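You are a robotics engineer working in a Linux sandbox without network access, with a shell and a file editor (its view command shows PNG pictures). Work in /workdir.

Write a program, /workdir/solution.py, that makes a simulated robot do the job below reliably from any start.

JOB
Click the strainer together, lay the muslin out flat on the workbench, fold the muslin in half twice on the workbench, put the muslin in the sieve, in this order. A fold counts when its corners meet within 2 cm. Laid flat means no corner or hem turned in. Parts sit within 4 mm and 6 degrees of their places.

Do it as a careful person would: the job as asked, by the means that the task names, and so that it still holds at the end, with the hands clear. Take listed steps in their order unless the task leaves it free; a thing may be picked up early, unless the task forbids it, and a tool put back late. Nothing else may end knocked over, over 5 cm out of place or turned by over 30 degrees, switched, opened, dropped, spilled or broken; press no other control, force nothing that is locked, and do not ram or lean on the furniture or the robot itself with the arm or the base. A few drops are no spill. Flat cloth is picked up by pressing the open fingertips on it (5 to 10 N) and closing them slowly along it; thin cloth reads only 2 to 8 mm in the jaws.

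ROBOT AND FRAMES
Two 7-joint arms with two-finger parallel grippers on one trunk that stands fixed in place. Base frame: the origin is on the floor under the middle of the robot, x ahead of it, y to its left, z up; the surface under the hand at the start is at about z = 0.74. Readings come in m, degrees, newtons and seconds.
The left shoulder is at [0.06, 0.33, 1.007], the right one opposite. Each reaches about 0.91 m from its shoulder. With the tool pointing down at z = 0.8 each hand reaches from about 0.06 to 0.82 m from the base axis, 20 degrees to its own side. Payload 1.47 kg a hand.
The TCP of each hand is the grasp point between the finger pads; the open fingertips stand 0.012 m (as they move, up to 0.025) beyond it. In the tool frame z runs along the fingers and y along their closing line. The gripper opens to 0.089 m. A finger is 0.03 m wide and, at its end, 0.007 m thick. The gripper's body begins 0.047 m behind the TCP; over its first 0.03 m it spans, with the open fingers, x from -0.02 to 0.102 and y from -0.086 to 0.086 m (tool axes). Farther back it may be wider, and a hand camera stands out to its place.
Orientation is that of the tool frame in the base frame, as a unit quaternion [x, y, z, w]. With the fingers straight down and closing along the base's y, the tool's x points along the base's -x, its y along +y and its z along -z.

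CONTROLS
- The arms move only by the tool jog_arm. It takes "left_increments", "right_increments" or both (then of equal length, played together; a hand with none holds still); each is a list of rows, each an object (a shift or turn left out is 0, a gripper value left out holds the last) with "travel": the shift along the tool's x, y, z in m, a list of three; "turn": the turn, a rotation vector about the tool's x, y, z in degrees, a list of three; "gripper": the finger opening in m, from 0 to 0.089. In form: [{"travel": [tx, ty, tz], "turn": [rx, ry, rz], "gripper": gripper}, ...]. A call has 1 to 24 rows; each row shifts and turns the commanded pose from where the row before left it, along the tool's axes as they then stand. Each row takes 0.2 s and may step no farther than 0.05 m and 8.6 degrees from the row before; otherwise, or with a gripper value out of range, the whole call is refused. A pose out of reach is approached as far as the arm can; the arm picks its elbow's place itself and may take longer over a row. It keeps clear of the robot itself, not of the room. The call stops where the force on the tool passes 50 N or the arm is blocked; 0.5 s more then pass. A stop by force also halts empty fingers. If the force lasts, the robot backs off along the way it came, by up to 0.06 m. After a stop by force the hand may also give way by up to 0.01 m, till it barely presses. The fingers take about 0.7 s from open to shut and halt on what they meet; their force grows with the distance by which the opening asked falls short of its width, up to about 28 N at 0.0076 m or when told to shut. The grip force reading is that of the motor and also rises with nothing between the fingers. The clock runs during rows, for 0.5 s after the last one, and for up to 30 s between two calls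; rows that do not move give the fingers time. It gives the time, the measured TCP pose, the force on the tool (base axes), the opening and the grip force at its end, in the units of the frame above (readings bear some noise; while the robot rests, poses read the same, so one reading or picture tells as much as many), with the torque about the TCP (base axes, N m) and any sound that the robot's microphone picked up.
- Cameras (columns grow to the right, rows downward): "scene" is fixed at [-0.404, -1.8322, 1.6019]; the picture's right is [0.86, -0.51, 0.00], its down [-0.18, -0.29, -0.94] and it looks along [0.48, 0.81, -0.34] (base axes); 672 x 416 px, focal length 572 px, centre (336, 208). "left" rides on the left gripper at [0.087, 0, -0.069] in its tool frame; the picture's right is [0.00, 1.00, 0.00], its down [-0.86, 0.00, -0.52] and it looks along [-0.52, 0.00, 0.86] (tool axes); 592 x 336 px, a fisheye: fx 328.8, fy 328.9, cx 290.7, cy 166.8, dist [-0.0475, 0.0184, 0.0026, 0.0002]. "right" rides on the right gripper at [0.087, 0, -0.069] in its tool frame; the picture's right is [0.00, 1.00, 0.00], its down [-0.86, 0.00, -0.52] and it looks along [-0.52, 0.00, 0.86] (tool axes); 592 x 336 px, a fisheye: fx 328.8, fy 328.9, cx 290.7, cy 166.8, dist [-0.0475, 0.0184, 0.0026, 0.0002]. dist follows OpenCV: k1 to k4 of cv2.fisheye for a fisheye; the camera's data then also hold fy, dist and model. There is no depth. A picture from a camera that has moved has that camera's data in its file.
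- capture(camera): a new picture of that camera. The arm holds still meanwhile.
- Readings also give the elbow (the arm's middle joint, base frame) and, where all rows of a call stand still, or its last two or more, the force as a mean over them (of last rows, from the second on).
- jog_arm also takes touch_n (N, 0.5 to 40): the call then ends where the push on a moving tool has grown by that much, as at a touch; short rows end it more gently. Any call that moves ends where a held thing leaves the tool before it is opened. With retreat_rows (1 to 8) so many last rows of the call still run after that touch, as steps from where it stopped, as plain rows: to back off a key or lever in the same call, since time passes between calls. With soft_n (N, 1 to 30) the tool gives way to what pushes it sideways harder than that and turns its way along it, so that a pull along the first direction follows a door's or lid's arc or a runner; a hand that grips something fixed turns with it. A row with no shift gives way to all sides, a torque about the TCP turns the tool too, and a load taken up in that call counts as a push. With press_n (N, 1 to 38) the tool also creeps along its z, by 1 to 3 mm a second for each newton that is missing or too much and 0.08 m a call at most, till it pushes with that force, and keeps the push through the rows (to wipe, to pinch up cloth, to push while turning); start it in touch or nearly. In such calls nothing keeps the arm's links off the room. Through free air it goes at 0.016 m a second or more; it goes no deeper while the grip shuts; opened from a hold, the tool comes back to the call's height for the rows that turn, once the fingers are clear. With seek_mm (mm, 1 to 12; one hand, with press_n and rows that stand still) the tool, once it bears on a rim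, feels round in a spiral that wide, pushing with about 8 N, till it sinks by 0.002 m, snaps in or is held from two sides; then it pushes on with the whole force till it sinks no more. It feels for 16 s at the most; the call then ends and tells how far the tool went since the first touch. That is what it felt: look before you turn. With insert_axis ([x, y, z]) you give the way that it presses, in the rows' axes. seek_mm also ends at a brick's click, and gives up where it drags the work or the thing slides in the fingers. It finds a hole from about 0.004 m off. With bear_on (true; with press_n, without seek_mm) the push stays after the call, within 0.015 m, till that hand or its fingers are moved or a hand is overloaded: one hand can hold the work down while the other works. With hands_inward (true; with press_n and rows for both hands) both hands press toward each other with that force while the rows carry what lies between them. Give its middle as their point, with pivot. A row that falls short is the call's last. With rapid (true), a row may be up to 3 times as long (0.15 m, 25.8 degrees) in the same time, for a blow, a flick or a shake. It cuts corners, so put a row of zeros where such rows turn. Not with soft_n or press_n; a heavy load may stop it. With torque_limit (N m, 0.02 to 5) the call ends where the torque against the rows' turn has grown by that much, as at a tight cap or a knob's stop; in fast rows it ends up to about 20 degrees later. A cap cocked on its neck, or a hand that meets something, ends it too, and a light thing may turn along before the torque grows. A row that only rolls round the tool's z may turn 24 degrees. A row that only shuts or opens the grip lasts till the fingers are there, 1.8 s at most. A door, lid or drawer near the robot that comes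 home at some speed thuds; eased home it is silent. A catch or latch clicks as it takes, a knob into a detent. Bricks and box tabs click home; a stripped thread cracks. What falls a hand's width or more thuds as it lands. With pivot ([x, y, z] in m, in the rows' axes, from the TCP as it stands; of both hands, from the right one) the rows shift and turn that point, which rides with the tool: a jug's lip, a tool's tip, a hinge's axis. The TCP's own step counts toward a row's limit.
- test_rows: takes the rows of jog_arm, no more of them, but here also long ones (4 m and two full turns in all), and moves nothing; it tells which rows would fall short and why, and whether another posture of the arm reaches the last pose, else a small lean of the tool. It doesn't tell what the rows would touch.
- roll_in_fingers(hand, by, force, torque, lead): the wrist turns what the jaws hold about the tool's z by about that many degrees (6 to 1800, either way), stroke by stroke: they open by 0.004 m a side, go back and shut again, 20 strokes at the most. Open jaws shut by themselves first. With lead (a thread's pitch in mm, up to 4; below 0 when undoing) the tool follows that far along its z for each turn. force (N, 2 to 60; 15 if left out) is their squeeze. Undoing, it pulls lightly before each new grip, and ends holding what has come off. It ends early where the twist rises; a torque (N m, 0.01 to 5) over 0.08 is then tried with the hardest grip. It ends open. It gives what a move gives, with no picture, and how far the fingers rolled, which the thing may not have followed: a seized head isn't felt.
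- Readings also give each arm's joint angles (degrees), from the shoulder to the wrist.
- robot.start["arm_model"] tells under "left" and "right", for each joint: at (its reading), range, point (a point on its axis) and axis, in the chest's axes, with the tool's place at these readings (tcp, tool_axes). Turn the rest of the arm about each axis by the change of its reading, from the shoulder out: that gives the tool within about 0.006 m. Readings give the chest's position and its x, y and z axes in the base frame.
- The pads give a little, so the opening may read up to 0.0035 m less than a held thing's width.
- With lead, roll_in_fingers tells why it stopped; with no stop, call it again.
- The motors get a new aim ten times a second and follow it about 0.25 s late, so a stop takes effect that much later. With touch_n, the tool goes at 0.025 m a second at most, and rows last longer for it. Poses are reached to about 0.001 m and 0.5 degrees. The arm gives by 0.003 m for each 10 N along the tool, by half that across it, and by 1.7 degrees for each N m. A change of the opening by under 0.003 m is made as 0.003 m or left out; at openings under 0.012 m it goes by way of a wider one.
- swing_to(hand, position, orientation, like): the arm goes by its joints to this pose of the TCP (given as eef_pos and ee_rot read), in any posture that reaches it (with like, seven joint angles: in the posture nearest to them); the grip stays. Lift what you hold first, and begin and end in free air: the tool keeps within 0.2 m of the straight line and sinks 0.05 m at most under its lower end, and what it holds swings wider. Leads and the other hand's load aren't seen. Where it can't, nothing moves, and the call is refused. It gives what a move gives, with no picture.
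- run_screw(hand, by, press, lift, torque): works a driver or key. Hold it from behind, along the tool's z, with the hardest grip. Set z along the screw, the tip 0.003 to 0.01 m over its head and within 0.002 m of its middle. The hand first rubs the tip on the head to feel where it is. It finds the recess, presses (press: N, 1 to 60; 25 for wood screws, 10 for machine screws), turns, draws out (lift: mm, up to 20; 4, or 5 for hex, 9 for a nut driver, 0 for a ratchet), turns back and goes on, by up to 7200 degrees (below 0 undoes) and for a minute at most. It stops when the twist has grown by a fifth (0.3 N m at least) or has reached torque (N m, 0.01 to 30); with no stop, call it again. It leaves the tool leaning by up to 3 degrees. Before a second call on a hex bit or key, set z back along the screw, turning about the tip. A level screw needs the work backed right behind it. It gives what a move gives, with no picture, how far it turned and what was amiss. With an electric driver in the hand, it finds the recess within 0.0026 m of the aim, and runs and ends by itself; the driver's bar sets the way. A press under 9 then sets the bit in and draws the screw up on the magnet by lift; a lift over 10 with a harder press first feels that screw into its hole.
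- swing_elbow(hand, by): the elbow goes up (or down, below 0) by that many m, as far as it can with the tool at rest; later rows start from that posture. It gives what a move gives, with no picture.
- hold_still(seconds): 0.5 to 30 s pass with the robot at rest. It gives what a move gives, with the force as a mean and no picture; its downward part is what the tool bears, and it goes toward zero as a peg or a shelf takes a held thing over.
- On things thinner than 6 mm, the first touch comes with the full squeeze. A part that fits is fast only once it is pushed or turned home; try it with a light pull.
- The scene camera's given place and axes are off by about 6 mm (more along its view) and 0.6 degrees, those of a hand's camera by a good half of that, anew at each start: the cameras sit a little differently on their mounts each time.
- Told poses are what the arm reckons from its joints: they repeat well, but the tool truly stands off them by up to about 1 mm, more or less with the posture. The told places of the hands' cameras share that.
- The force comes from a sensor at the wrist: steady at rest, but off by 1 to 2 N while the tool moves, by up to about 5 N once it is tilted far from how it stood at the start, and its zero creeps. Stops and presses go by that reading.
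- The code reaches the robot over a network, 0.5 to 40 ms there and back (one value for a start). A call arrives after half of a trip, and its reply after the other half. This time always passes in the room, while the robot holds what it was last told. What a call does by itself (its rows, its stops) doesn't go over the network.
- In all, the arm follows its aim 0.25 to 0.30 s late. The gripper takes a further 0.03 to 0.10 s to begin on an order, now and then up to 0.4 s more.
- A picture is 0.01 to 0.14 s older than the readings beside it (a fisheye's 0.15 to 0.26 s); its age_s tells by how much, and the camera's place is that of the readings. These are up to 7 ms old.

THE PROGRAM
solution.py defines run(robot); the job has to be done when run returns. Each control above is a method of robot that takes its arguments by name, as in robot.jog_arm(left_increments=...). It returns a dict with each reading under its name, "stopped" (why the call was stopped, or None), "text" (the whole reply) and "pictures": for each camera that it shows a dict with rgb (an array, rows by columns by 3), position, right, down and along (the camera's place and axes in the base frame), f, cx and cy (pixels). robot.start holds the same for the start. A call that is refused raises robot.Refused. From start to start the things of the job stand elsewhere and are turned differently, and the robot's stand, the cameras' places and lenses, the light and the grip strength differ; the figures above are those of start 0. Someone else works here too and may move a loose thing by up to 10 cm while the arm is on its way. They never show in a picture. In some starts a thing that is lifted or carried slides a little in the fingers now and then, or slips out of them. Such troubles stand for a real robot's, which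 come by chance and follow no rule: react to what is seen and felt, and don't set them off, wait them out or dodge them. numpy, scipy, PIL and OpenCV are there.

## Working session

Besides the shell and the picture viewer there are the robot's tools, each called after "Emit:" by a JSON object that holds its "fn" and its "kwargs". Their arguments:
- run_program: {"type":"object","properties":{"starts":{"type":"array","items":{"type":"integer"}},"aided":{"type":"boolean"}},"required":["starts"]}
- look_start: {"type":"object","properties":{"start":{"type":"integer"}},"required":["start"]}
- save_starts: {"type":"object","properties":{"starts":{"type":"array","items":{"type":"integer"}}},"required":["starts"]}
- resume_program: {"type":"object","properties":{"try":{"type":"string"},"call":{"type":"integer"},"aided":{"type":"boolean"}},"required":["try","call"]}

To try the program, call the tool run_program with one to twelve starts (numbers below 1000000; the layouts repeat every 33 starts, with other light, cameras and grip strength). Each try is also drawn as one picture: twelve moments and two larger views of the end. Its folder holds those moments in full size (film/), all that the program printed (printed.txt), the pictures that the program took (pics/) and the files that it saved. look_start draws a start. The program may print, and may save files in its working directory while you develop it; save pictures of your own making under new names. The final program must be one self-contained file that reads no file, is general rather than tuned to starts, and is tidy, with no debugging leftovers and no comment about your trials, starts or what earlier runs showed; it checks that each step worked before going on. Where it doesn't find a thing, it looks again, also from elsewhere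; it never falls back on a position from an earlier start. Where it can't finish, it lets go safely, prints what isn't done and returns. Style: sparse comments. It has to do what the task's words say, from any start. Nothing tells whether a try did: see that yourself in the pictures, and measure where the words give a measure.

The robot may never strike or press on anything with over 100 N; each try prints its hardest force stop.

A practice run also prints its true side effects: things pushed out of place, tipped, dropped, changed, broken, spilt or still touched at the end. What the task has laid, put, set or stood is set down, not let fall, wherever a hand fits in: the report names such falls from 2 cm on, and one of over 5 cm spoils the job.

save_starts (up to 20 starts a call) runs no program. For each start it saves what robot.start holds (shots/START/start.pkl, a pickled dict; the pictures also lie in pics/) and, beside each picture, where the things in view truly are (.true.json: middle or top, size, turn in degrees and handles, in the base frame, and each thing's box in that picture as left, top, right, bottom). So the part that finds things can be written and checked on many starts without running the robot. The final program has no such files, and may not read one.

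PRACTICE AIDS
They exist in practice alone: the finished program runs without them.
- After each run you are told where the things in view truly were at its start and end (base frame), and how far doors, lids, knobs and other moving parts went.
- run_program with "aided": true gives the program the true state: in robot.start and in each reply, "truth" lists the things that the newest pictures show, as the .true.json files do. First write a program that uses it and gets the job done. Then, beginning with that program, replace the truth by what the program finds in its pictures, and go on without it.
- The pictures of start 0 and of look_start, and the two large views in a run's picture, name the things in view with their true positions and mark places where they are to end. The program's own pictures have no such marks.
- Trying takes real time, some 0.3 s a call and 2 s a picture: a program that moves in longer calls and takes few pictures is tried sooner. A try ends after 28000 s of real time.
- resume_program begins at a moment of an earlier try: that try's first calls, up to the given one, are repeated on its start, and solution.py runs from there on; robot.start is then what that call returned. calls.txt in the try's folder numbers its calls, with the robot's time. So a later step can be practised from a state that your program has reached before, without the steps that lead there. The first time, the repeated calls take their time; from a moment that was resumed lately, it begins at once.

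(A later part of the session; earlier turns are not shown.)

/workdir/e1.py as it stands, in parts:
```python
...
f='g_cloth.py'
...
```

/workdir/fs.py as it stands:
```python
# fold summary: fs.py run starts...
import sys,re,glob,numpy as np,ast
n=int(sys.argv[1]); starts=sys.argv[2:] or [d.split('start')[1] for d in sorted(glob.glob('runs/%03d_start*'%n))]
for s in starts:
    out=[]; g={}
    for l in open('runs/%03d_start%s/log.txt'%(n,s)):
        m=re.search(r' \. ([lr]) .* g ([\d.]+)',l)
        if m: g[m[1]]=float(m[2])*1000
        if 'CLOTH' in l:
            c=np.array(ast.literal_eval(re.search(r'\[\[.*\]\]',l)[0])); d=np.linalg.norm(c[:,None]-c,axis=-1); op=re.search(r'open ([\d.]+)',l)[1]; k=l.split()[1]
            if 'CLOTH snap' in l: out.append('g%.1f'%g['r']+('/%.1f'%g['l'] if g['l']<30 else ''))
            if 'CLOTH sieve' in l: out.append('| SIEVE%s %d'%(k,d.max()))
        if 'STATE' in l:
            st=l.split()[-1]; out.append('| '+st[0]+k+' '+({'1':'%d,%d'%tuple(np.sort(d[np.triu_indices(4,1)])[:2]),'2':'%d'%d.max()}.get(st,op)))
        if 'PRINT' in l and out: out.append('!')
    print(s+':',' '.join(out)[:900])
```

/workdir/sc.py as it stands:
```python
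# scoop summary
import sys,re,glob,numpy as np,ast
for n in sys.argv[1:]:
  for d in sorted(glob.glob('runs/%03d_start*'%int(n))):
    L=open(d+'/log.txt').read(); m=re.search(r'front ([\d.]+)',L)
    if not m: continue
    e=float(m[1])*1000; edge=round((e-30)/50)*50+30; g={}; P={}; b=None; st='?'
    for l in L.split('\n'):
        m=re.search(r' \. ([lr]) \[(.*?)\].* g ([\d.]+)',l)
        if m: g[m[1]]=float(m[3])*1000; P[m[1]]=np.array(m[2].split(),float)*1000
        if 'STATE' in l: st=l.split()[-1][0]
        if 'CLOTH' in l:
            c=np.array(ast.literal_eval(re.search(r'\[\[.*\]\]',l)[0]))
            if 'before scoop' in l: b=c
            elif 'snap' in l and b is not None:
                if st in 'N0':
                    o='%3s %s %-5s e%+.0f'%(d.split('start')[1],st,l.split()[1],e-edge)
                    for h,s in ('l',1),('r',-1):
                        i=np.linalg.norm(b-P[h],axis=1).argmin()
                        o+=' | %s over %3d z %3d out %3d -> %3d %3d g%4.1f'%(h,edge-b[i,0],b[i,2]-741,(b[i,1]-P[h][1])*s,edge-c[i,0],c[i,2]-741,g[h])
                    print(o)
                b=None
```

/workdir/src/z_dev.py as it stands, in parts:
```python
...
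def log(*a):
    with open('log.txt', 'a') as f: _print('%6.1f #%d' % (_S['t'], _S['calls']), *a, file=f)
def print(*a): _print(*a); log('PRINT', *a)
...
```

Emit:
{"fn": "run_program", "kwargs": {"starts": [142,146,137,139,164,150,152,138,154,148,161,156], "aided": true}}

```text
start 142: the program ran to its end; ended at 761 s after 455 calls; force stops 0; side effects: none; picture: runs/063_start142/film.png
truly, at the start (base frame, m): catch basin middle [0.373, -0.298, 0.758], turned -94.0 degrees; mesh tray middle [0.533, 0.383, 0.773], turned 159.0 degrees; drain plug middle [0.341, 0.471, 0.766], turned 77.0 degrees; stand leg middle [0.266, 0.467, 0.79], turned -72.0 degrees; stand leg middle [0.326, 0.369, 0.79], turned 84.0 degrees; stand leg middle [0.355, 0.246, 0.79], turned 35.0 degrees; stand leg middle [0.353, 0.32, 0.79], turned 92.0 degrees; muslin middle [0.611, -0.288, 0.76], its own corners [[0.703, -0.225, 0.741], [0.667, -0.337, 0.741], [0.617, -0.438, 0.753], [0.49, -0.217, 0.757]], 34% lying open; workbench top [0.63, 0.3, 0.74], turned -90.0 degrees; sieve top [0.533, 0.383, 0.767], turned 159.0 degrees; strainer board middle [0.445, 0.347, 0.751], turned -92.0 degrees; strainer leaflet middle [0.832, 0.122, 0.873], turned -79.0 degrees
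truly, at the end (base frame, m): catch basin middle [0.48, -0.326, 0.758], turned -90.0 degrees; mesh tray middle [0.481, -0.326, 0.84], turned 90.0 degrees; stand leg middle [0.562, -0.244, 0.787], turned -132.0 degrees; stand leg middle [0.398, -0.243, 0.787], turned 38.0 degrees; stand leg middle [0.397, -0.407, 0.787], turned -11.0 degrees; stand leg middle [0.561, -0.408, 0.787], turned 47.0 degrees; muslin middle [0.487, -0.336, 0.838], its own corners [[0.406, -0.265, 0.838], [0.419, -0.256, 0.835], [0.411, -0.256, 0.836], [0.41, -0.256, 0.837]], 26% lying open; workbench top [0.63, 0.3, 0.74], turned -90.0 degrees; sieve top [0.481, -0.326, 0.835], turned -90.0 degrees; strainer board middle [0.445, 0.347, 0.751], turned -92.0 degrees

start 146: the program ran to its end; ended at 786 s after 468 calls; force stops 0; side effects: none; picture: runs/063_start146/film.png
truly, at the start (base frame, m): catch basin middle [0.421, -0.212, 0.758], turned -91.0 degrees; mesh tray middle [0.606, 0.398, 0.769], turned 1.0 degrees; drain plug middle [0.408, 0.288, 0.766], turned -171.0 degrees; stand leg middle [0.409, 0.518, 0.751], turned 151.0 degrees; stand leg middle [0.36, 0.469, 0.751], turned -161.0 degrees; stand leg middle [0.375, 0.339, 0.79], turned 92.0 degrees; stand leg middle [0.313, 0.318, 0.781], turned 28.0 degrees; muslin middle [0.661, -0.237, 0.76], its own corners [[0.753, -0.175, 0.741], [0.717, -0.287, 0.741], [0.666, -0.388, 0.755], [0.532, -0.17, 0.748]], 34% lying open; workbench top [0.68, 0.35, 0.74], turned -90.0 degrees; sieve top [0.606, 0.398, 0.764], turned 1.0 degrees; strainer board middle [0.535, 0.306, 0.751], turned -89.0 degrees
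truly, at the end (base frame, m): catch basin middle [0.478, -0.275, 0.758], turned -90.0 degrees; mesh tray middle [0.479, -0.275, 0.84], turned -90.0 degrees; stand leg middle [0.395, -0.194, 0.787], turned 149.0 degrees; stand leg middle [0.559, -0.193, 0.787], turned 61.0 degrees; stand leg middle [0.56, -0.357, 0.787], turned 47.0 degrees; stand leg middle [0.396, -0.358, 0.787], turned -18.0 degrees; muslin middle [0.489, -0.289, 0.838], its own corners [[0.4, -0.232, 0.836], [0.432, -0.201, 0.835], [0.411, -0.203, 0.835], [0.402, -0.215, 0.835]], 27% lying open; workbench top [0.68, 0.35, 0.74], turned -90.0 degrees; sieve top [0.479, -0.275, 0.835], turned -90.0 degrees; strainer board middle [0.535, 0.306, 0.751], turned -89.0 degrees

start 137: the program ran to its end; ended at 856 s after 527 calls; force stops 0; side effects: none; picture: runs/063_start137/film.png
truly, at the start (base frame, m): catch basin middle [0.466, -0.306, 0.758], turned -91.0 degrees; mesh tray middle [0.662, 0.263, 0.773], turned 0.0 degrees; drain plug middle [0.455, 0.305, 0.766], turned -113.0 degrees; stand leg middle [0.41, 0.242, 0.79], turned -180.0 degrees; stand leg middle [0.513, 0.135, 0.751], turned -163.0 degrees; stand leg middle [0.392, 0.119, 0.751], turned -4.0 degrees; stand leg middle [0.457, 0.444, 0.781], turned 143.0 degrees; muslin middle [0.711, -0.338, 0.759], its own corners [[0.803, -0.275, 0.741], [0.767, -0.387, 0.741], [0.718, -0.489, 0.753], [0.58, -0.271, 0.742]], 34% lying open; workbench top [0.73, 0.25, 0.74], turned -90.0 degrees; sieve top [0.662, 0.263, 0.767], turned 0.0 degrees; strainer board middle [0.579, 0.303, 0.751], turned -90.0 degrees
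truly, at the end (base frame, m): catch basin middle [0.478, -0.375, 0.758], turned -90.0 degrees; mesh tray middle [0.48, -0.374, 0.84], turned 0.0 degrees; stand leg middle [0.561, -0.293, 0.787], turned -70.0 degrees; stand leg middle [0.397, -0.292, 0.787], turned 14.0 degrees; muslin middle [0.488, -0.395, 0.842], its own corners [[0.401, -0.311, 0.836], [0.411, -0.383, 0.835], [0.406, -0.324, 0.835], [0.401, -0.308, 0.835]], 27% lying open; workbench top [0.73, 0.25, 0.74], turned -90.0 degrees; sieve top [0.48, -0.374, 0.835], turned -90.0 degrees; strainer board middle [0.579, 0.303, 0.751], turned -90.0 degrees
trying again: swing_to was refused: it found no way there; nothing moved

start 139: the program ran to its end; ended at 828 s after 515 calls; force stops 0; side effects: none; picture: runs/063_start139/film.png
truly, at the start (base frame, m): catch basin middle [0.373, -0.278, 0.758], turned -96.0 degrees; mesh tray middle [0.542, 0.324, 0.773], turned -176.0 degrees; drain plug middle [0.372, 0.362, 0.766], turned 169.0 degrees; stand leg middle [0.347, 0.491, 0.79], turned -60.0 degrees; stand leg middle [0.313, 0.399, 0.79], turned -170.0 degrees; stand leg middle [0.281, 0.35, 0.79], turned -53.0 degrees; stand leg middle [0.336, 0.25, 0.79], turned 113.0 degrees; muslin middle [0.611, -0.288, 0.76], its own corners [[0.703, -0.225, 0.741], [0.667, -0.337, 0.741], [0.616, -0.435, 0.761], [0.49, -0.223, 0.759]], 33% lying open; workbench top [0.63, 0.3, 0.74], turned -90.0 degrees; sieve top [0.542, 0.324, 0.767], turned -176.0 degrees; strainer board middle [0.451, 0.353, 0.751], turned -99.0 degrees; strainer leaflet middle [0.808, 0.068, 0.873], turned -90.0 degrees
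truly, at the end (base frame, m): catch basin middle [0.48, -0.326, 0.758], turned -90.0 degrees; mesh tray middle [0.481, -0.326, 0.84], turned -180.0 degrees; stand leg middle [0.561, -0.244, 0.787], turned -120.0 degrees; stand leg middle [0.397, -0.245, 0.787], turned 127.0 degrees; muslin middle [0.484, -0.339, 0.837], its own corners [[0.403, -0.27, 0.837], [0.414, -0.261, 0.835], [0.407, -0.26, 0.836], [0.406, -0.263, 0.837]], 26% lying open; workbench top [0.63, 0.3, 0.74], turned -90.0 degrees; sieve top [0.481, -0.326, 0.835], turned -90.0 degrees; strainer board middle [0.451, 0.353, 0.751], turned -99.0 degrees
truly, parts that move: light switch rocker turns from -7 (shut) to 7 (open) degrees: 7 at the start, 7 to 7 on the way, 7 at the end
trying again: stopped in row 6 (left hand): the held thing left the tool; the commanded pose is now the measured one

start 164: the program ran to its end; ended at 773 s after 459 calls; force stops 0; side effects: none; picture: runs/063_start164/film.png
truly, at the start (base frame, m): catch basin middle [0.366, -0.158, 0.758], turned -90.0 degrees; mesh tray middle [0.55, 0.393, 0.769], turned 75.0 degrees; drain plug middle [0.298, 0.494, 0.766], turned 126.0 degrees; stand leg middle [0.347, 0.444, 0.79], turned -93.0 degrees; stand leg middle [0.271, 0.593, 0.781], turned 58.0 degrees; stand leg middle [0.348, 0.324, 0.79], turned 3.0 degrees; stand leg middle [0.319, 0.398, 0.79], turned 39.0 degrees; muslin middle [0.611, -0.188, 0.759], its own corners [[0.703, -0.125, 0.741], [0.667, -0.237, 0.741], [0.618, -0.339, 0.752], [0.48, -0.121, 0.742]], 35% lying open; workbench top [0.63, 0.4, 0.74], turned -90.0 degrees; sieve top [0.549, 0.394, 0.764], turned 75.0 degrees; strainer board middle [0.453, 0.439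, 0.751], turned -90.0 degrees; strainer leaflet middle [0.842, 0.248, 0.873], turned -81.0 degrees
truly, at the end (base frame, m): catch basin middle [0.477, -0.224, 0.758], turned -90.0 degrees; mesh tray middle [0.478, -0.224, 0.84], turned 0.0 degrees; stand leg middle [0.395, -0.142, 0.787], turned -153.0 degrees; stand leg middle [0.559, -0.141, 0.787], turned -17.0 degrees; stand leg middle [0.396, -0.306, 0.787], turned -57.0 degrees; stand leg middle [0.56, -0.305, 0.787], turned -25.0 degrees; muslin middle [0.484, -0.232, 0.838], its own corners [[0.4, -0.161, 0.837], [0.415, -0.157, 0.835], [0.405, -0.156, 0.835], [0.408, -0.153, 0.836]], 26% lying open; workbench top [0.63, 0.4, 0.74], turned -90.0 degrees; sieve top [0.478, -0.224, 0.835], turned -90.0 degrees; strainer board middle [0.453, 0.439, 0.751], turned -90.0 degrees

start 150: the program ran to its end; ended at 802 s after 483 calls; force stops 0; side effects: none; picture: runs/063_start150/film.png
truly, at the start (base frame, m): catch basin middle [0.517, -0.324, 0.758], turned -87.0 degrees; mesh tray middle [0.683, 0.333, 0.773], turned -84.0 degrees; drain plug middle [0.46, 0.353, 0.766], turned -125.0 degrees; stand leg middle [0.4, 0.287, 0.751], turned 95.0 degrees; stand leg middle [0.533, 0.351, 0.79], turned -51.0 degrees; stand leg middle [0.518, 0.294, 0.79], turned 28.0 degrees; stand leg middle [0.588, 0.066, 0.781], turned -146.0 degrees; muslin middle [0.761, -0.338, 0.759], its own corners [[0.853, -0.275, 0.741], [0.817, -0.387, 0.741], [0.768, -0.489, 0.752], [0.63, -0.271, 0.742]], 35% lying open; workbench top [0.78, 0.25, 0.74], turned -90.0 degrees; sieve top [0.683, 0.333, 0.767], turned -84.0 degrees; strainer board middle [0.623, 0.327, 0.751], turned -84.0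 degrees
truly, at the end (base frame, m): catch basin middle [0.503, -0.375, 0.758], turned -90.0 degrees; mesh tray middle [0.504, -0.374, 0.84], turned -90.0 degrees; stand leg middle [0.584, -0.292, 0.787], turned -148.0 degrees; stand leg middle [0.42, -0.293, 0.787], turned -80.0 degrees; muslin middle [0.502, -0.393, 0.838], its own corners [[0.426, -0.31, 0.838], [0.436, -0.321, 0.835], [0.429, -0.316, 0.836], [0.425, -0.303, 0.837]], 27% lying open; workbench top [0.78, 0.25, 0.74], turned -90.0 degrees; sieve top [0.504, -0.374, 0.835], turned -90.0 degrees; strainer board middle [0.623, 0.327, 0.751], turned -84.0 degrees

start 152: the program ran to its end; ended at 1295 s after 850 calls; force stops 0; side effects: none; picture: runs/063_start152/film.png
truly, at the start (base frame, m): catch basin middle [0.528, -0.315, 0.758], turned -92.0 degrees; mesh tray middle [0.685, 0.409, 0.769], turned -74.0 degrees; drain plug middle [0.537, 0.164, 0.753], turned -61.0 degrees; stand leg middle [0.523, 0.433, 0.79], turned -82.0 degrees; stand leg middle [0.616, 0.232, 0.79], turned -37.0 degrees; stand leg middle [0.405, 0.278, 0.751], turned -91.0 degrees; stand leg middle [0.414, 0.329, 0.781], turned 92.0 degrees; muslin middle [0.761, -0.337, 0.76], its own corners [[0.853, -0.275, 0.741], [0.817, -0.387, 0.741], [0.765, -0.486, 0.759], [0.64, -0.275, 0.759]], 33% lying open; workbench top [0.78, 0.25, 0.74], turned -90.0 degrees; sieve top [0.685, 0.409, 0.764], turned -74.0 degrees
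truly, at the end (base frame, m): catch basin middle [0.514, -0.003, 0.758], turned -90.0 degrees; mesh tray middle [0.685, 0.409, 0.769], turned -74.0 degrees; drain plug middle [0.514, -0.003, 0.763], turned 49.0 degrees; stand leg middle [0.432, 0.079, 0.787], turned -128.0 degrees; stand leg middle [0.431, -0.085, 0.787], turned -82.0 degrees; stand leg middle [0.628, 0.473, 0.781], turned 2.0 degrees; stand leg middle [0.595, -0.086, 0.787], turned 46.0 degrees; muslin middle [0.761, -0.337, 0.76], its own corners [[0.853, -0.275, 0.741], [0.817, -0.387, 0.741], [0.765, -0.486, 0.759], [0.628, -0.274, 0.742]], 34% lying open; workbench top [0.78, 0.25, 0.74], turned -90.0 degrees; sieve top [0.685, 0.409, 0.764], turned -74.0 degrees; strainer board middle [0.628, 0.322, 0.751], turned -88.0 degrees
trying again: swing_to was refused: it found no way there; nothing moved
trying again: stopped in row 3 (left hand): the held thing left the tool; the commanded pose is now the measured one
trying again: stopped in row 1 (left hand): the held thing left the tool; the commanded pose is now the measured one
trying again: no further part is seen within reach
trying again: no further part is seen within reach
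trying again: no further part is seen within reach
trying again: no further part is seen within reach
not done: click the strainer together; lay the muslin flat, fold it twice and put it in the sieve (no further part is seen within reach)

start 138: the program ran to its end; ended at 780 s after 460 calls; force stops 0; side effects: none; picture: runs/063_start138/film.png
truly, at the start (base frame, m): catch basin middle [0.468, -0.259, 0.758], turned -90.0 degrees; mesh tray middle [0.627, 0.537, 0.773], turned 139.0 degrees; drain plug middle [0.397, 0.38, 0.766], turned 41.0 degrees; stand leg middle [0.567, 0.266, 0.781], turned -58.0 degrees; stand leg middle [0.496, 0.25, 0.751], turned 0.0 degrees; stand leg middle [0.42, 0.587, 0.751], turned -176.0 degrees; stand leg middle [0.4, 0.485, 0.79], turned 153.0 degrees; muslin middle [0.711, -0.238, 0.759], its own corners [[0.803, -0.175, 0.741], [0.767, -0.287, 0.741], [0.716, -0.389, 0.754], [0.579, -0.175, 0.747]], 35% lying open; workbench top [0.73, 0.35, 0.74], turned -90.0 degrees; sieve top [0.627, 0.537, 0.767], turned 139.0 degrees; strainer board middle [0.578, 0.421, 0.751], turned -89.0 degrees
truly, at the end (base frame, m): catch basin middle [0.477, -0.274, 0.758], turned -90.0 degrees; mesh tray middle [0.478, -0.274, 0.84], turned 90.0 degrees; stand leg middle [0.395, -0.357, 0.787], turned -102.0 degrees; stand leg middle [0.395, -0.193, 0.787], turned 36.0 degrees; stand leg middle [0.559, -0.192, 0.787], turned 60.0 degrees; stand leg middle [0.559, -0.356, 0.787], turned 94.0 degrees; muslin middle [0.476, -0.293, 0.838], its own corners [[0.394, -0.214, 0.838], [0.407, -0.224, 0.835], [0.398, -0.221, 0.836], [0.395, -0.208, 0.837]], 28% lying open; sieve top [0.478, -0.274, 0.835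], turned -90.0 degrees; strainer board middle [0.578, 0.421, 0.751], turned -89.0 degrees

start 154: the program ran to its end; ended at 1176 s after 714 calls; force stops 0; side effects: none; picture: runs/063_start154/film.png
truly, at the start (base frame, m): catch basin middle [0.416, -0.291, 0.758], turned -90.0 degrees; mesh tray middle [0.627, 0.402, 0.773], turned -171.0 degrees; drain plug middle [0.321, 0.44, 0.757], turned -49.0 degrees; stand leg middle [0.589, 0.253, 0.79], turned 53.0 degrees; stand leg middle [0.506, 0.225, 0.79], turned -144.0 degrees; stand leg middle [0.418, 0.211, 0.79], turned 104.0 degrees; stand leg middle [0.309, 0.288, 0.751], turned 99.0 degrees; muslin middle [0.661, -0.338, 0.759], its own corners [[0.753, -0.275, 0.741], [0.717, -0.387, 0.741], [0.668, -0.489, 0.752], [0.53, -0.271, 0.742]], 35% lying open; workbench top [0.68, 0.25, 0.74], turned -90.0 degrees; sieve top [0.627, 0.402, 0.767], turned -171.0 degrees; strainer board middle [0.529, 0.343, 0.751], turned -82.0 degrees
truly, at the end (base frame, m): catch basin middle [0.378, -0.38, 0.758], turned -90.0 degrees; mesh tray middle [0.378, -0.38, 0.84], turned -179.0 degrees; stand leg middle [0.296, -0.299, 0.787], turned 23.0 degrees; stand leg middle [0.461, -0.461, 0.787], turned -173.0 degrees; stand leg middle [0.297, -0.463, 0.787], turned 76.0 degrees; stand leg middle [0.46, -0.297, 0.787], turned 64.0 degrees; muslin middle [0.496, -0.012, 0.744], its own corners [[0.421, 0.158, 0.741], [0.613, 0.0, 0.741], [0.617, 0.008, 0.741], [0.615, 0.004, 0.744]], 37% lying open; sieve top [0.378, -0.38, 0.835], turned -89.0 degrees; strainer board middle [0.529, 0.343, 0.751], turned -82.0 degrees
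trying again: the muslin is not in the fingers
trying again: the muslin is not in the fingers
trying again: the muslin is not in the fingers
trying again: the muslin is not in the fingers
trying again: the muslin is not in the fingers
trying again: the muslin is not in the fingers
trying again: the muslin is not in the fingers
EXC AssertionError()

start 148: the program ran to its end; ended at 871 s after 518 calls; force stops 0; side effects: none; picture: runs/063_start148/film.png
truly, at the start (base frame, m): catch basin middle [0.408, -0.144, 0.758], turned -91.0 degrees; mesh tray middle [0.605, 0.517, 0.773], turned 177.0 degrees; drain plug middle [0.322, 0.587, 0.757], turned 13.0 degrees; stand leg middle [0.404, 0.567, 0.79], turned 39.0 degrees; stand leg middle [0.341, 0.524, 0.79], turned -31.0 degrees; stand leg middle [0.569, 0.345, 0.79], turned 38.0 degrees; stand leg middle [0.429, 0.354, 0.79], turned -122.0 degrees; muslin middle [0.66, -0.188, 0.759], its own corners [[0.753, -0.125, 0.741], [0.717, -0.237, 0.741], [0.666, -0.339, 0.754], [0.53, -0.122, 0.742]], 35% lying open; workbench top [0.68, 0.4, 0.74], turned -90.0 degrees; sieve top [0.605, 0.517, 0.767], turned 177.0 degrees; strainer board middle [0.519, 0.469, 0.751], turned -89.0 degrees
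truly, at the end (base frame, m): catch basin middle [0.479, -0.224, 0.758], turned -90.0 degrees; mesh tray middle [0.48, -0.224, 0.84], turned 90.0 degrees; stand leg middle [0.396, -0.143, 0.787], turned -36.0 degrees; stand leg middle [0.56, -0.142, 0.787], turned -52.0 degrees; stand leg middle [0.561, -0.306, 0.787], turned -7.0 degrees; stand leg middle [0.397, -0.307, 0.787], turned 170.0 degrees; muslin middle [0.482, -0.237, 0.837], its own corners [[0.402, -0.164, 0.837], [0.414, -0.16, 0.835], [0.407, -0.157, 0.836], [0.407, -0.156, 0.837]], 27% lying open; workbench top [0.68, 0.4, 0.74], turned -90.0 degrees; sieve top [0.48, -0.224, 0.835], turned -90.0 degrees; strainer board middle [0.519, 0.469, 0.751], turned -89.0 degrees
trying again: stopped in row 24 (left hand): the held thing left the tool; the commanded pose is now the measured one

start 161: the program ran to its end; ended at 823 s after 474 calls; force stops 0; side effects: none; picture: runs/063_start161/film.png
truly, at the start (base frame, m): catch basin middle [0.38, -0.236, 0.758], turned -92.0 degrees; mesh tray middle [0.536, 0.462, 0.769], turned 104.0 degrees; drain plug middle [0.281, 0.359, 0.756], turned -101.0 degrees; stand leg middle [0.597, 0.32, 0.79], turned 98.0 degrees; stand leg middle [0.27, 0.268, 0.751], turned 99.0 degrees; stand leg middle [0.357, 0.304, 0.79], turned 36.0 degrees; stand leg middle [0.352, 0.366, 0.79], turned 85.0 degrees; muslin middle [0.612, -0.287, 0.759], its own corners [[0.703, -0.224, 0.741], [0.667, -0.337, 0.741], [0.617, -0.439, 0.751], [0.492, -0.204, 0.756]], 34% lying open; workbench top [0.63, 0.3, 0.74], turned -90.0 degrees; sieve top [0.536, 0.461, 0.764], turned 104.0 degrees; strainer board middle [0.48, 0.379, 0.751],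 turned -78.0 degrees; strainer leaflet middle [0.83, 0.132, 0.873], turned -92.0 degrees
truly, at the end (base frame, m): catch basin middle [0.332, -0.36, 0.758], turned -90.0 degrees; mesh tray middle [0.333, -0.361, 0.84], turned 0.0 degrees; drain plug middle [0.333, -0.36, 0.763], turned -96.0 degrees; stand leg middle [0.251, -0.278, 0.787], turned 53.0 degrees; stand leg middle [0.415, -0.278, 0.787], turned 159.0 degrees; stand leg middle [0.25, -0.442, 0.787], turned -23.0 degrees; stand leg middle [0.414, -0.442, 0.787], turned 39.0 degrees; muslin middle [0.445, -0.011, 0.745], its own corners [[0.372, 0.161, 0.741], [0.563, -0.011, 0.741], [0.566, 0.012, 0.741], [0.564, 0.007, 0.742]], 37% lying open; workbench top [0.63, 0.3, 0.74], turned -90.0 degrees; sieve top [0.333, -0.361, 0.835], turned -90.0 degrees; strainer board middle [0.48, 0.379, 0.751], turned -78.0 degrees
EXC AssertionError()

start 156: the program ran to its end; ended at 806 s after 501 calls; force stops 0; side effects: none; picture: runs/063_start156/film.png
truly, at the start (base frame, m): catch basin middle [0.42, -0.212, 0.758], turned -87.0 degrees; mesh tray middle [0.594, 0.471, 0.769], turned -18.0 degrees; drain plug middle [0.419, 0.272, 0.766], turned 58.0 degrees; stand leg middle [0.351, 0.318, 0.79], turned 83.0 degrees; stand leg middle [0.412, 0.48, 0.79], turned 151.0 degrees; stand leg middle [0.314, 0.453, 0.781], turned 63.0 degrees; stand leg middle [0.315, 0.28, 0.781], turned -123.0 degrees; muslin middle [0.661, -0.237, 0.76], its own corners [[0.753, -0.175, 0.741], [0.717, -0.287, 0.741], [0.665, -0.39, 0.752], [0.531, -0.17, 0.743]], 34% lying open; workbench top [0.68, 0.35, 0.74], turned -90.0 degrees; sieve top [0.593, 0.471, 0.764], turned -18.0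 degrees; strainer board middle [0.521, 0.375, 0.751], turned -90.0 degrees
truly, at the end (base frame, m): catch basin middle [0.477, -0.273, 0.758], turned -90.0 degrees; mesh tray middle [0.478, -0.273, 0.84], turned -90.0 degrees; stand leg middle [0.395, -0.355, 0.787], turned 41.0 degrees; stand leg middle [0.395, -0.191, 0.787], turned 91.0 degrees; stand leg middle [0.559, -0.191, 0.787], turned -138.0 degrees; muslin middle [0.48, -0.279, 0.837], its own corners [[0.395, -0.211, 0.838], [0.407, -0.201, 0.835], [0.4, -0.205, 0.836], [0.4, -0.204, 0.837]], 26% lying open; workbench top [0.68, 0.35, 0.74], turned -90.0 degrees; sieve top [0.478, -0.273, 0.835], turned -90.0 degrees; strainer board middle [0.521, 0.375, 0.751], turned -90.0 degrees
trying again: no further part is seen within reach
```

```bash
cd /workdir; python3 fs.py 063; python3 sc.py 063
```

```text
137: | N#323 0.35 | N#336 0.55 g1.5/1.9 g1.5/1.5 | 0#370 0.98 g1.5/1.5 g1.5/1.5 | 1#403 3,19 g1.9 g1.9 | 2#445 24 g3.0 g3.0 | SIEVE#524 75
138: | N#258 0.35 | N#271 0.62 g1.6/1.6 g1.6/1.6 | 0#305 1.0 g1.6/1.6 g1.6/1.6 | 1#338 5,11 g2.6 g2.6 | 2#380 18 g3.2 g2.9 | SIEVE#458 20
139: | N#313 0.34 | N#326 0.61 g1.4/1.4 g1.4/1.4 | 0#360 1.0 g1.4/1.4 g1.4/1.4 | 1#393 1,9 g2.2 g2.9 | 2#435 10 g4.3 g3.2 | SIEVE#513 14
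142: | N#253 0.35 | N#266 0.61 g1.5/2.1 g1.5/1.5 | 0#300 0.99 g1.5/1.5 g1.5/1.5 | 1#333 1,8 g2.1 g2.4 | 2#375 10 g3.6 g3.3 | SIEVE#453 16
146: | N#264 0.34 | N#277 0.61 g1.5/1.5 g1.5/1.5 | 0#311 1.0 g1.5/1.5 g1.5/1.5 | 1#344 4,21 g2.4 g1.5 | 2#386 31 g3.6 g2.7 | SIEVE#466 44
148: | N#314 0.35 | N#327 0.6 g1.5/2.5 g1.5/1.5 | 0#361 0.99 g1.5/1.5 g1.5/1.5 | 1#394 1,9 g1.9 g1.9 | 2#436 10 g3.7 g3.1 | SIEVE#516 12
150: | N#280 0.35 | N#293 0.57 g1.6/1.6 g1.6/1.6 | 0#327 1.0 g1.6/1.6 g1.6/1.6 | 1#360 5,5 g2.0 g2.0 | 2#402 19 g3.2 g2.8 | SIEVE#481 21
152: 
154: | N#276 0.35 | N#289 0.59 g1.6/1.6 g1.6/1.6 | 0#323 1.0 g1.6/1.6 g1.6/1.6 | 1#356 2,9 g0.0 ! | 1#405 3,9 g0.0 ! | 1#445 3,9 g0.0 ! | 1#483 3,9 g0.0 ! | 1#523 3,9 g0.0 ! | 1#563 2,9 g0.0 ! | 1#603 3,10 g0.0 ! | 1#643 3,8 g1.6 g1.6 | N#676 0.36 | N#688 0.36 | N#700 0.36 | N#712 0.37 | ##712 0.37
156: | N#299 0.35 | N#312 0.59 g1.5/2.0 g1.5/1.5 | 0#346 1.0 g1.5/1.5 g1.5/1.5 | 1#379 1,10 g2.4 g2.7 | 2#421 12 g4.4 g3.2 | SIEVE#499 15
161: | N#292 0.36 | N#305 0.59 g1.7/1.7 g1.7/1.7 | 0#339 0.99 g1.7/1.7 g1.7/1.7 | 1#372 2,20 g1.7 g1.7 | N#436 0.35 | N#448 0.36 | N#460 0.37 | N#472 0.37 | ##472 0.37
164: | N#255 0.35 | N#268 0.63 g1.6/1.6 g1.6/1.6 | 0#302 1.0 g1.6/1.6 g1.6/1.6 | 1#335 3,11 g1.9 g2.4 | 2#377 13 g3.5 g3.2 | SIEVE#457 15
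137 N #357  e+2 | l over  10 z  -3 out  21 ->   4  19 g 1.9 | r over   4 z   0 out  27 ->   3  14 g 1.5
137 0 #392  e+2 | l over   7 z   1 out  22 ->   4  14 g 1.5 | r over  12 z  -2 out  23 ->   4  17 g 1.5
138 N #292  e+1 | l over  11 z  -6 out  22 ->   4  23 g 1.6 | r over  11 z  -1 out  25 ->   5  17 g 1.6
138 0 #327  e+1 | l over   9 z   0 out  22 ->   3  14 g 1.6 | r over  14 z  -2 out  27 ->   6  19 g 1.6
139 N #347  e+1 | l over   6 z  -1 out  27 ->   1  11 g 1.4 | r over  10 z  -3 out  23 ->   5  17 g 1.4
139 0 #382  e+1 | l over   8 z   0 out  30 ->   3  15 g 1.4 | r over   9 z  -2 out  24 ->   4  15 g 1.4
142 N #287  e+2 | l over   4 z   0 out  23 ->   3  15 g 2.1 | r over  11 z  -5 out  25 ->   7  19 g 1.5
142 0 #322  e+2 | l over   5 z   1 out  26 ->   2  14 g 1.5 | r over   9 z  -2 out  23 ->   4  17 g 1.5
146 N #298  e+1 | l over  11 z  -4 out  22 ->   4  19 g 1.5 | r over   7 z   0 out  26 ->   4  14 g 1.5
146 0 #333  e+1 | l over   9 z  -1 out  24 ->   2  15 g 1.5 | r over  10 z  -1 out  23 ->   4  17 g 1.5
148 N #348  e+0 | l over   6 z  -1 out  23 ->   4  18 g 2.5 | r over   8 z  -1 out  22 ->   5  16 g 1.5
148 0 #383  e+0 | l over   5 z   1 out  27 ->   2  13 g 1.5 | r over  11 z  -1 out  24 ->   7  18 g 1.5
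150 N #314  e+0 | l over  10 z  -2 out  19 ->   5  15 g 1.6 | r over   6 z   0 out  31 ->   3  13 g 1.6
150 0 #349  e+0 | l over  11 z   1 out  23 ->   6  16 g 1.6 | r over  14 z  -2 out  27 ->   6  17 g 1.6
154 N #310  e-1 | l over   8 z  -2 out  18 ->   5  13 g 1.6 | r over   6 z  -1 out  27 ->   6  14 g 1.6
154 0 #345  e-1 | l over   7 z   0 out  23 ->   4  13 g 1.6 | r over   9 z  -1 out  27 ->   6  15 g 1.6
156 N #333  e+2 | l over  10 z  -3 out  24 ->   4  19 g 2.0 | r over   8 z   0 out  25 ->   3  15 g 1.5
156 0 #368  e+2 | l over   4 z   0 out  25 ->   1  13 g 1.5 | r over  12 z  -1 out  22 ->   5  17 g 1.5
161 N #326  e+0 | l over  10 z  -2 out  22 ->   5  16 g 1.7 | r over   7 z   0 out  28 ->   4  14 g 1.7
161 0 #361  e+0 | l over   9 z   0 out  28 ->   4  14 g 1.7 | r over  10 z  -1 out  25 ->   5  17 g 1.7
164 N #289  e+1 | l over   3 z   0 out  28 ->  -3  13 g 1.6 | r over   8 z  -1 out  28 ->   5  16 g 1.6
164 0 #324  e+1 | l over   9 z   0 out  29 ->   1  16 g 1.6 | r over  13 z  -2 out  26 ->   6  18 g 1.6
```

```bash
cd /workdir; cat fs.py sc.py lg.sh cl.sh xb.sh mkstate.py; cat x3.py
```

```text
# fold summary: fs.py run starts...
import sys,re,glob,numpy as np,ast
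n=int(sys.argv[1]); starts=sys.argv[2:] or [d.split('start')[1] for d in sorted(glob.glob('runs/%03d_start*'%n))]
for s in starts:
    out=[]; g={}
    for l in open('runs/%03d_start%s/log.txt'%(n,s)):
        m=re.search(r' \. ([lr]) .* g ([\d.]+)',l)
        if m: g[m[1]]=float(m[2])*1000
        if 'CLOTH' in l:
            c=np.array(ast.literal_eval(re.search(r'\[\[.*\]\]',l)[0])); d=np.linalg.norm(c[:,None]-c,axis=-1); op=re.search(r'open ([\d.]+)',l)[1]; k=l.split()[1]
            if 'CLOTH snap' in l: out.append('g%.1f'%g['r']+('/%.1f'%g['l'] if g['l']<30 else ''))
            if 'CLOTH sieve' in l: out.append('| SIEVE%s %d'%(k,d.max()))
        if 'STATE' in l:
            st=l.split()[-1]; out.append('| '+st[0]+k+' '+({'1':'%d,%d'%tuple(np.sort(d[np.triu_indices(4,1)])[:2]),'2':'%d'%d.max()}.get(st,op)))
        if 'PRINT' in l and out: out.append('!')
    print(s+':',' '.join(out)[:900])
# scoop summary
import sys,re,glob,numpy as np,ast
for n in sys.argv[1:]:
  for d in sorted(glob.glob('runs/%03d_start*'%int(n))):
    L=open(d+'/log.txt').read(); m=re.search(r'front ([\d.]+)',L)
    if not m: continue
    e=float(m[1])*1000; edge=round((e-30)/50)*50+30; g={}; P={}; b=None; st='?'
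    for l in L.split('\n'):
        m=re.search(r' \. ([lr]) \[(.*?)\].* g ([\d.]+)',l)
        if m: g[m[1]]=float(m[3])*1000; P[m[1]]=np.array(m[2].split(),float)*1000
        if 'STATE' in l: st=l.split()[-1][0]
        if 'CLOTH' in l:
            c=np.array(ast.literal_eval(re.search(r'\[\[.*\]\]',l)[0]))
            if 'before scoop' in l: b=c
            elif 'snap' in l and b is not None:
                if st in 'N0':
                    o='%3s %s %-5s e%+.0f'%(d.split('start')[1],st,l.split()[1],e-edge)
                    for h,s in ('l',1),('r',-1):
                        i=np.linalg.norm(b-P[h],axis=1).argmin()
                        o+=' | %s over %3d z %3d out %3d -> %3d %3d g%4.1f'%(h,edge-b[i,0],b[i,2]-741,(b[i,1]-P[h][1])*s,edge-c[i,0],c[i,2]-741,g[h])
                    print(o)
                b=None
#!/bin/bash
# lg.sh run start [from_call to_call]
awk -v a=${3:-0} -v b=${4:-99999} '{n=substr($2,2)+0; if ($2 ~ /^#/ && n>=a && n<=b) print}' /workdir/runs/$(printf %03d $1)_start$2/log.txt | sed -E 's/ +/ /g; s/^ ?[0-9.]+ //; s/\[ /[/g; s/ \]/]/g; s/array//g' | cut -c1-${W:-170}
#!/bin/bash
# cl.sh run start [from to]: cloth log and pictures
W=240 ./lg.sh "$@" | grep -v ' \. [lr] '
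python3 t19.py $1 $2 $(./lg.sh "$@" | awk '/CLOTH look/{print substr($1,2)} /CLOTH snap/{print "s" substr($1,2)}' | tail -${N:-12})
#!/bin/bash
# xb.sh start file [python overrides]
cd /workdir; printf 'START = %s\n%s\n' "$1" "$3" > tmp/over.py; ./build.sh state.py $2 tmp/over.py
import sys,base64,zlib
from vt import *
out=pickle.load(open('tmp/states.pkl','rb')) if os.path.exists('tmp/states.pkl') else {}
for a in sys.argv[1:]:
    n,s=map(int,a.split('_')); r=Run(n,s); rig,b,L=rebuild(r)
    out[s]=dict(floor=b.floor,front=b.front,side=b.side,board=(b.board.p,b.board.R),home=(b.home.p,b.home.R),cam={h:(r.cam[h].offset,r.cam[h].wood) for h in HANDS})
    print(a,b.front,b.side)
pickle.dump(out,open('tmp/states.pkl','wb'))
open('state.py','w').write('_STATE = %r\n'%base64.b64encode(zlib.compress(pickle.dumps(out),9))+'''
def restore(robot):
    import base64, zlib
    rig = Rig(robot); b = Bench(rig); robot.capture(camera='scene'); robot.capture(camera='right')
    S = _pk.loads(zlib.decompress(base64.b64decode(_STATE))); s = S[START]
    b.floor, b.front, b.side, b.board, b.home = s['floor'], s['front'], s['side'], Body(PLANK, *s['board']), Body(BASIN, *s['home'])
    for a in rig.arms: a.camera.offset, a.camera.wood = s['cam'][a.name]
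    t = _S['all']['mesh tray']; R = spin(wrap(t['yaw'], 90))
    b.tray, b.basin = Body(TRAY, xyz(t['centre'], BENCH + TRAY_SEAT), R), Body(BASIN, xyz(t['centre'], BENCH), R)
    return rig, b, Muslin(rig, b)
''')
FOLDED, TURNED = 0, 0
def run(robot):
    rig, b, m = restore(robot)
    m.folds, m.turned = FOLDED, TURNED
    any(attempt(rig, m.advance, 2) for _ in range(8))
```

```bash
cd /workdir; cat tr.py; cat > f1.py <<'E'
# corner offsets at each state
import sys,re,glob,numpy as np,ast
n=int(sys.argv[1]); starts=sys.argv[2:] or [d.split('start')[1] for d in sorted(glob.glob('runs/%03d_start*'%n))]
for s in starts:
    out=[]; seen=set()
    for l in open('runs/%03d_start%s/log.txt'%(n,s)):
        m=re.search(r'front ([\d.]+)',l)
        if m: out.append('e%.2f'%float(m[1]))
        if 'CLOTH' in l: c=np.array(ast.literal_eval(re.search(r'\[\[.*\]\]',l)[0]))
        st=l.split()[-1] if 'STATE' in l else 'S' if 'CLOTH sieve' in l else None
        if st in ('1','2','S') and st not in seen:
            seen.add(st); f=lambda v:'(%3d%4d%3d)'%tuple(v)
            if st=='1': out.append('| F1 c0-c1'+f(c[0]-c[1])+' c3-c2'+f(c[3]-c[2]))
            else: out.append('| %s c0'%st+f(c[0]-c[2])+' c1'+f(c[1]-c[2])+' c3'+f(c[3]-c[2]))
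    print(s,*out)
E
python3 f1.py 063; W=200 ./lg.sh 63 161 325 440 | grep -v ' \. [lr] '
```

```text
import sys,re,glob,numpy as np,ast
want=sys.argv[1]
for n in sys.argv[2:]:
  for d in sorted(glob.glob('runs/%03d_start*'%int(n))):
    L=open(d+'/log.txt').read(); m=re.search(r'front ([\d.]+)',L)
    e=float(m[1])*1000; edge=round((e-30)/50)*50+30; st='?'; o=[]; y=None
    for l in L.split('\n'):
        if 'STATE' in l: st=l.split()[-1][0]
        if 'CLOTH' in l and st==want and ('look' not in l or (want=='1' and len(o)==3)):
            c=np.array(ast.literal_eval(re.search(r'\[\[.*\]\]',l)[0]))
            if y is None: y=int(c[:,1].mean())
            if len(o)<2: c=c-[edge,y,741]
            else: c=c-c[2]
            if want=='1' and len(o)<2: c=c[[0,3]]
            o.append(' '.join('%d,%d,%d'%tuple(p) for p in c))
    if o: print(d.split('start')[1],' | '.join(o))
137 e0.33 | F1 c0-c1( -7 327  0) c3-c2(-23 324  1) | 2 c0( 19  -1  1) c1(  2 -19  0) c3( 19  -1  0) | S c0( -5  13  1) c1(  5 -59  0) c3( -5  16  0)
138 e0.33 | F1 c0-c1( 10 331  0) c3-c2(  4 331 -1) | 2 c0( 11  -3  6) c1( -1 -11 -1) c3( 14  -1  0) | S c0( -4   7  2) c1(  9  -3 -1) c3( -3  13  1)
139 e0.23 | F1 c0-c1( 12 331  0) c3-c2(  4 332  0) | 2 c0( -9   0  2) c1( -3  -8 -1) c3( -2  -1  1) | S c0( -4 -10  1) c1(  7  -1 -1) c3( -1  -3  1)
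142 e0.23 | F1 c0-c1( 10 330  0) c3-c2(  2 329 -2) | 2 c0( -6  -1  2) c1(  0  -9 -1) c3(  0  -4  1) | S c0( -5  -9  2) c1(  8   0 -1) c3( -1   0  1)
146 e0.28 | F1 c0-c1( -1 329  0) c3-c2(-19 327  1) | 2 c0(-21  -1  1) c1(  3 -21  0) c3( -8   0  1) | S c0(-11 -29  1) c1( 21   2  0) c3( -9 -12  0)
148 e0.28 | F1 c0-c1(  9 329  0) c3-c2( -1 332 -1) | 2 c0( -3  -1  3) c1( -2 -10  0) c3(  3  -4  2) | S c0( -5  -7  1) c1(  7  -3 -1) c3(  0   1  1)
150 e0.38 | F1 c0-c1( 11 334  0) c3-c2( 11 333 -1) | 2 c0( 12   1  3) c1( -1  -6  0) c3( 16   3  1) | S c0( -3   6  2) c1(  7  -5 -1) c3( -4  13  1)
152 e0.38
154 e0.28 | F1 c0-c1( 16 332  0) c3-c2(  6 332 -4)
156 e0.28 | F1 c0-c1( 12 334  0) c3-c2(  5 327 -2) | 2 c0(  1   3  1) c1(  4  -9 -1) c3(  7  -1  1) | S c0( -5  -6  2) c1(  7   4 -1) c3(  0   1  1)
161 e0.23 | F1 c0-c1( -8 328  0) c3-c2(-26 326  1)
164 e0.23 | F1 c0-c1(  9 328  0) c3-c2(  0 334 -1) | 2 c0( -2  -2  3) c1(  0 -13  0) c3(  6  -6  2) | S c0( -5  -5  2) c1( 10  -1  0) c3(  3   3  1)
#326 CLOTH snap [[532, 58, 741], [551, -136, 741], [226, -167, 755], [225, 158, 757]] top 0.765 open 0.78 sides [195 327 325 323]
#330 taut True 0.1437
#331 CLOTH snap [[499, 151, 771], [468, -149, 769], [480, -173, 1102], [480, 165, 1104]] top 1.106 open 0.06 sides [302 334 338 334]
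#339 CLOTH look [0.433 -0.002] [0.336 0.334] yaw 0.4 area 1.013 [0. 3. 10. 3.] [[600, 168, 741], [596, -161, 741], [266, -170, 741], [266, 164, 741]] top 0.744 open 0.99 sides [329 330 334 334]
#339 STATE 0
#339 line up [-0.0461 -0.0001 0.] -0.37204524874687195
#351 CLOTH look [0.395 -0.002] [0.334 0.324] yaw -89.6 area 0.978 [2. 3. 0. 11.] [[556, 168, 741], [551, -161, 741], [220, -169, 740], [221, 165, 741]] top 0.745 open 0.98 sides [329 331 334 335]
#351 line up [-0.0007 0.0001 0.] -0.3672756254673004
#351 fold [([0.5359, 0.142 , 0.74]), ([0.5314, -0.139 , 0.74])] 20
#354 CLOTH before scoop [[556, 168, 741], [551, -161, 741], [220, -169, 740], [221, 165, 741]] top 0.745 open 0.98 sides [329 331 334 335]
#361 CLOTH snap [[554, 168, 741], [550, -162, 741], [225, -168, 758], [226, 164, 755]] top 0.758 open 0.99 sides [330 325 332 328]
#365 CLOTH snap [[551, 169, 741], [559, -159, 741], [536, -164, 764], [539, 169, 763]] top 0.771 open 0.48 sides [328 33 333 25]
#372 CLOTH look [0.48 0.001] [0.336 0.17] yaw -85.3 area 0.506 [7. 7. 3. 4.] [[551, 169, 741], [559, -159, 741], [579, -156, 741], [553, 170, 742]] top 0.758 open 0.51 sides [328 20 327 2]
#372 STATE 1
#372 line up [-0.0918 -0.071 0.] 85.26656150817871
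#383 CLOTH look [0.439 0.015] [0.33 0.173] yaw -17.2 area 0.493 [8. 9. 9. 9.] [[316, 143, 741], [615, 30, 741], [618, 52, 741], [316, 144, 742]] top 0.757 open 0.5 sides [320 22 316 1]
#383 line up [-0.0513 -0.0846 0.] 17.24146270751953
#394 CLOTH look [0.434 -0.] [0.332 0.17] yaw -2.4 area 0.498 [6. 9. 8. 6.] [[280, 92, 741], [605, 56, 741], [602, 80, 741], [281, 92, 741]] top 0.757 open 0.5 sides [327 24 321 1]
#394 line up [-0.0446 -0.0728 0.] 2.353302001953125
#405 CLOTH look [0.395 -0.069] [0.329 0.173] yaw 2.6 area 0.494 [7. 7. 7. 8.] [[231, 12, 741], [557, 4, 741], [549, 26, 741], [231, 12, 741]] top 0.757 open 0.5 sides [326 23 318 0]
#405 line up [-0.004 -0.0016 0.] -2.585794687271118
#416 CLOTH look [0.394 -0.071] [0.325 0.171] yaw 1.5 area 0.492 [7. 4. 6. 8.] [[228, 12, 741], [555, -1, 741], [548, 21, 741], [229, 13, 741]] top 0.757 open 0.5 sides [327 23 319 1]
#416 line up [-0.0015 0.0003 0.] -1.5174140930175781
#416 fold [([0.5359, -0.041 , 0.74])] 20
#419 CLOTH before scoop [[228, 12, 741], [555, -1, 741], [548, 21, 741], [229, 13, 741]] top 0.757 open 0.5 sides [327 23 319 1]
#425 CLOTH snap [[225, 13, 741], [556, -2, 741], [549, 21, 741], [225, 12, 748]] top 0.757 open 0.5 sides [331 24 324 7]
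#429 CLOTH snap [[342, 69, 741], [556, -2, 741], [549, 21, 741], [543, 16, 752]] top 0.77 open 0.35 sides [225 24 13 208]
#436 CLOTH look [0.43 -0.043] [0.249 0.223] yaw 1.8 area 0.345 [74. 31. 5. 55.] [[342, 69, 741], [556, -2, 741], [549, 21, 741], [549, 15, 742]] top 0.769 open 0.35 sides [225 24 6 214]
#436 STATE None
#436 corners [([342, 66], -81, 0.03), ([556, -146], 138, 0.06), ([546, 18], -126, 0.07), ([304, 16], -6, 0.18), ([390, -150], 54, 0.3)]
```

```bash
cd /workdir; sed -i "s/'| F1 c0-c1'+f(c\[0\]-c\[1\])+' c3-c2'+f(c\[3\]-c\[2\])/'| F1 L'+f(c[3]-c[0])+' R'+f(c[2]-c[1])/" f1.py; python3 f1.py 063; for s in 137 138 139 142 146 148 150 154 156 161 164; do echo -n "$s: "; W=200 ./lg.sh 63 $s | grep -v ' \. [lr] ' | awk '/STATE 0/{f=1} f&&/CLOTH (before|snap)/{print} f&&/STATE 1/{print prev; exit} {prev=$0}' | tail -3 | sed -E 's/.*(\[\[.*\]\]) top ([0-9.]+).*/\1 \2/' | tr -d ' ' | tr '\n' ' '; echo; done
```

```text
137 e0.33 | F1 L(  3   0  1) R( 19   3  0) | 2 c0( 19  -1  1) c1(  2 -19  0) c3( 19  -1  0) | S c0( -5  13  1) c1(  5 -59  0) c3( -5  16  0)
138 e0.33 | F1 L(  5  -2  0) R( 11  -2  1) | 2 c0( 11  -3  6) c1( -1 -11 -1) c3( 14  -1  0) | S c0( -4   7  2) c1(  9  -3 -1) c3( -3  13  1)
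139 e0.23 | F1 L(  1   1  1) R(  9   0  1) | 2 c0( -9   0  2) c1( -3  -8 -1) c3( -2  -1  1) | S c0( -4 -10  1) c1(  7  -1 -1) c3( -1  -3  1)
142 e0.23 | F1 L(  0   0  1) R(  8   1  3) | 2 c0( -6  -1  2) c1(  0  -9 -1) c3(  0  -4  1) | S c0( -5  -9  2) c1(  8   0 -1) c3( -1   0  1)
146 e0.28 | F1 L(  3   3  1) R( 21   5  0) | 2 c0(-21  -1  1) c1(  3 -21  0) c3( -8   0  1) | S c0(-11 -29  1) c1( 21   2  0) c3( -9 -12  0)
148 e0.28 | F1 L( -1   1  0) R(  9  -2  1) | 2 c0( -3  -1  3) c1( -2 -10  0) c3(  3  -4  2) | S c0( -5  -7  1) c1(  7  -3 -1) c3(  0   1  1)
150 e0.38 | F1 L(  5  -2  0) R(  5  -1  1) | 2 c0( 12   1  3) c1( -1  -6  0) c3( 16   3  1) | S c0( -3   6  2) c1(  7  -5 -1) c3( -4  13  1)
152 e0.38
154 e0.28 | F1 L( -2  -1  1) R(  8  -1  5)
156 e0.28 | F1 L(  1  -1  0) R(  8   6  2) | 2 c0(  1   3  1) c1(  4  -9 -1) c3(  7  -1  1) | S c0( -5  -6  2) c1(  7   4 -1) c3(  0   1  1)
161 e0.23 | F1 L(  2   1  1) R( 20   3  0)
164 e0.23 | F1 L(  2   3  0) R( 11  -3  1) | 2 c0( -2  -2  3) c1(  0 -13  0) c3(  6  -6  2) | S c0( -5  -5  2) c1( 10  -1  0) c3(  3   3  1)
137: [[656,161,741],[650,-168,741],[326,-172,758],[326,156,755]]0.758 [[653,161,741],[660,-166,741],[635,-168,765],[642,159,764]]0.767 [[653,161,741],[660,-166,741],[679,-163,741],[656,161,742]]0.758 
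138: [[655,167,741],[647,-162,741],[324,-163,760],[327,166,755]]0.76 [[654,167,741],[643,-163,741],[633,-164,767],[644,165,763]]0.767 [[654,167,741],[644,-164,741],[655,-166,742],[659,165,741]]0.756 
139: [[557,168,741],[551,-161,741],[226,-167,756],[227,164,756]]0.756 [[558,168,741],[546,-162,741],[535,-165,760],[543,170,761]]0.762 [[558,168,741],[546,-163,741],[555,-163,742],[559,169,742]]0.756 
142: [[557,166,741],[552,-162,741],[226,-166,758],[228,162,755]]0.758 [[557,166,741],[546,-164,741],[535,-164,763],[543,166,762]]0.763 [[557,166,741],[547,-164,741],[555,-163,744],[557,166,742]]0.756 
146: [[607,158,741],[600,-172,741],[276,-176,758],[278,155,756]]0.758 [[605,158,741],[606,-171,741],[585,-171,764],[592,159,764]]0.767 [[605,158,741],[606,-171,741],[627,-166,741],[608,161,742]]0.757 
148: [[607,202,741],[600,-127,741],[273,-129,759],[278,199,754]]0.759 [[606,201,741],[596,-128,741],[587,-130,765],[592,203,760]]0.765 [[606,201,741],[597,-128,741],[606,-130,742],[605,202,741]]0.756 
150: [[705,163,741],[698,-167,741],[374,-171,758],[374,161,757]]0.758 [[704,163,741],[693,-170,741],[678,-170,766],[690,161,764]]0.766 [[704,163,741],[693,-171,741],[698,-172,742],[709,161,741]]0.757 
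154: [[605,163,741],[600,-165,741],[274,-172,756],[276,158,754]]0.756 [[606,163,741],[590,-169,741],[582,-168,761],[590,163,760]]0.762 [[606,163,741],[590,-169,741],[598,-170,746],[604,162,742]]0.757 
156: [[608,168,741],[600,-163,741],[275,-162,758],[279,166,754]]0.758 [[606,166,741],[594,-168,741],[585,-161,763],[592,167,757]]0.763 [[606,166,741],[594,-168,741],[602,-162,743],[607,165,741]]0.757 
161: [[554,168,741],[550,-162,741],[225,-168,758],[226,164,755]]0.758 [[551,169,741],[559,-159,741],[536,-164,764],[539,169,763]]0.771 [[551,169,741],[559,-159,741],[579,-156,741],[553,170,742]]0.758 
164: [[554,198,741],[549,-128,741],[224,-131,759],[229,197,757]]0.759 [[553,198,741],[544,-130,741],[536,-132,766],[542,202,759]]0.766 [[554,198,741],[545,-130,741],[556,-133,742],[556,201,741]]0.756 
```

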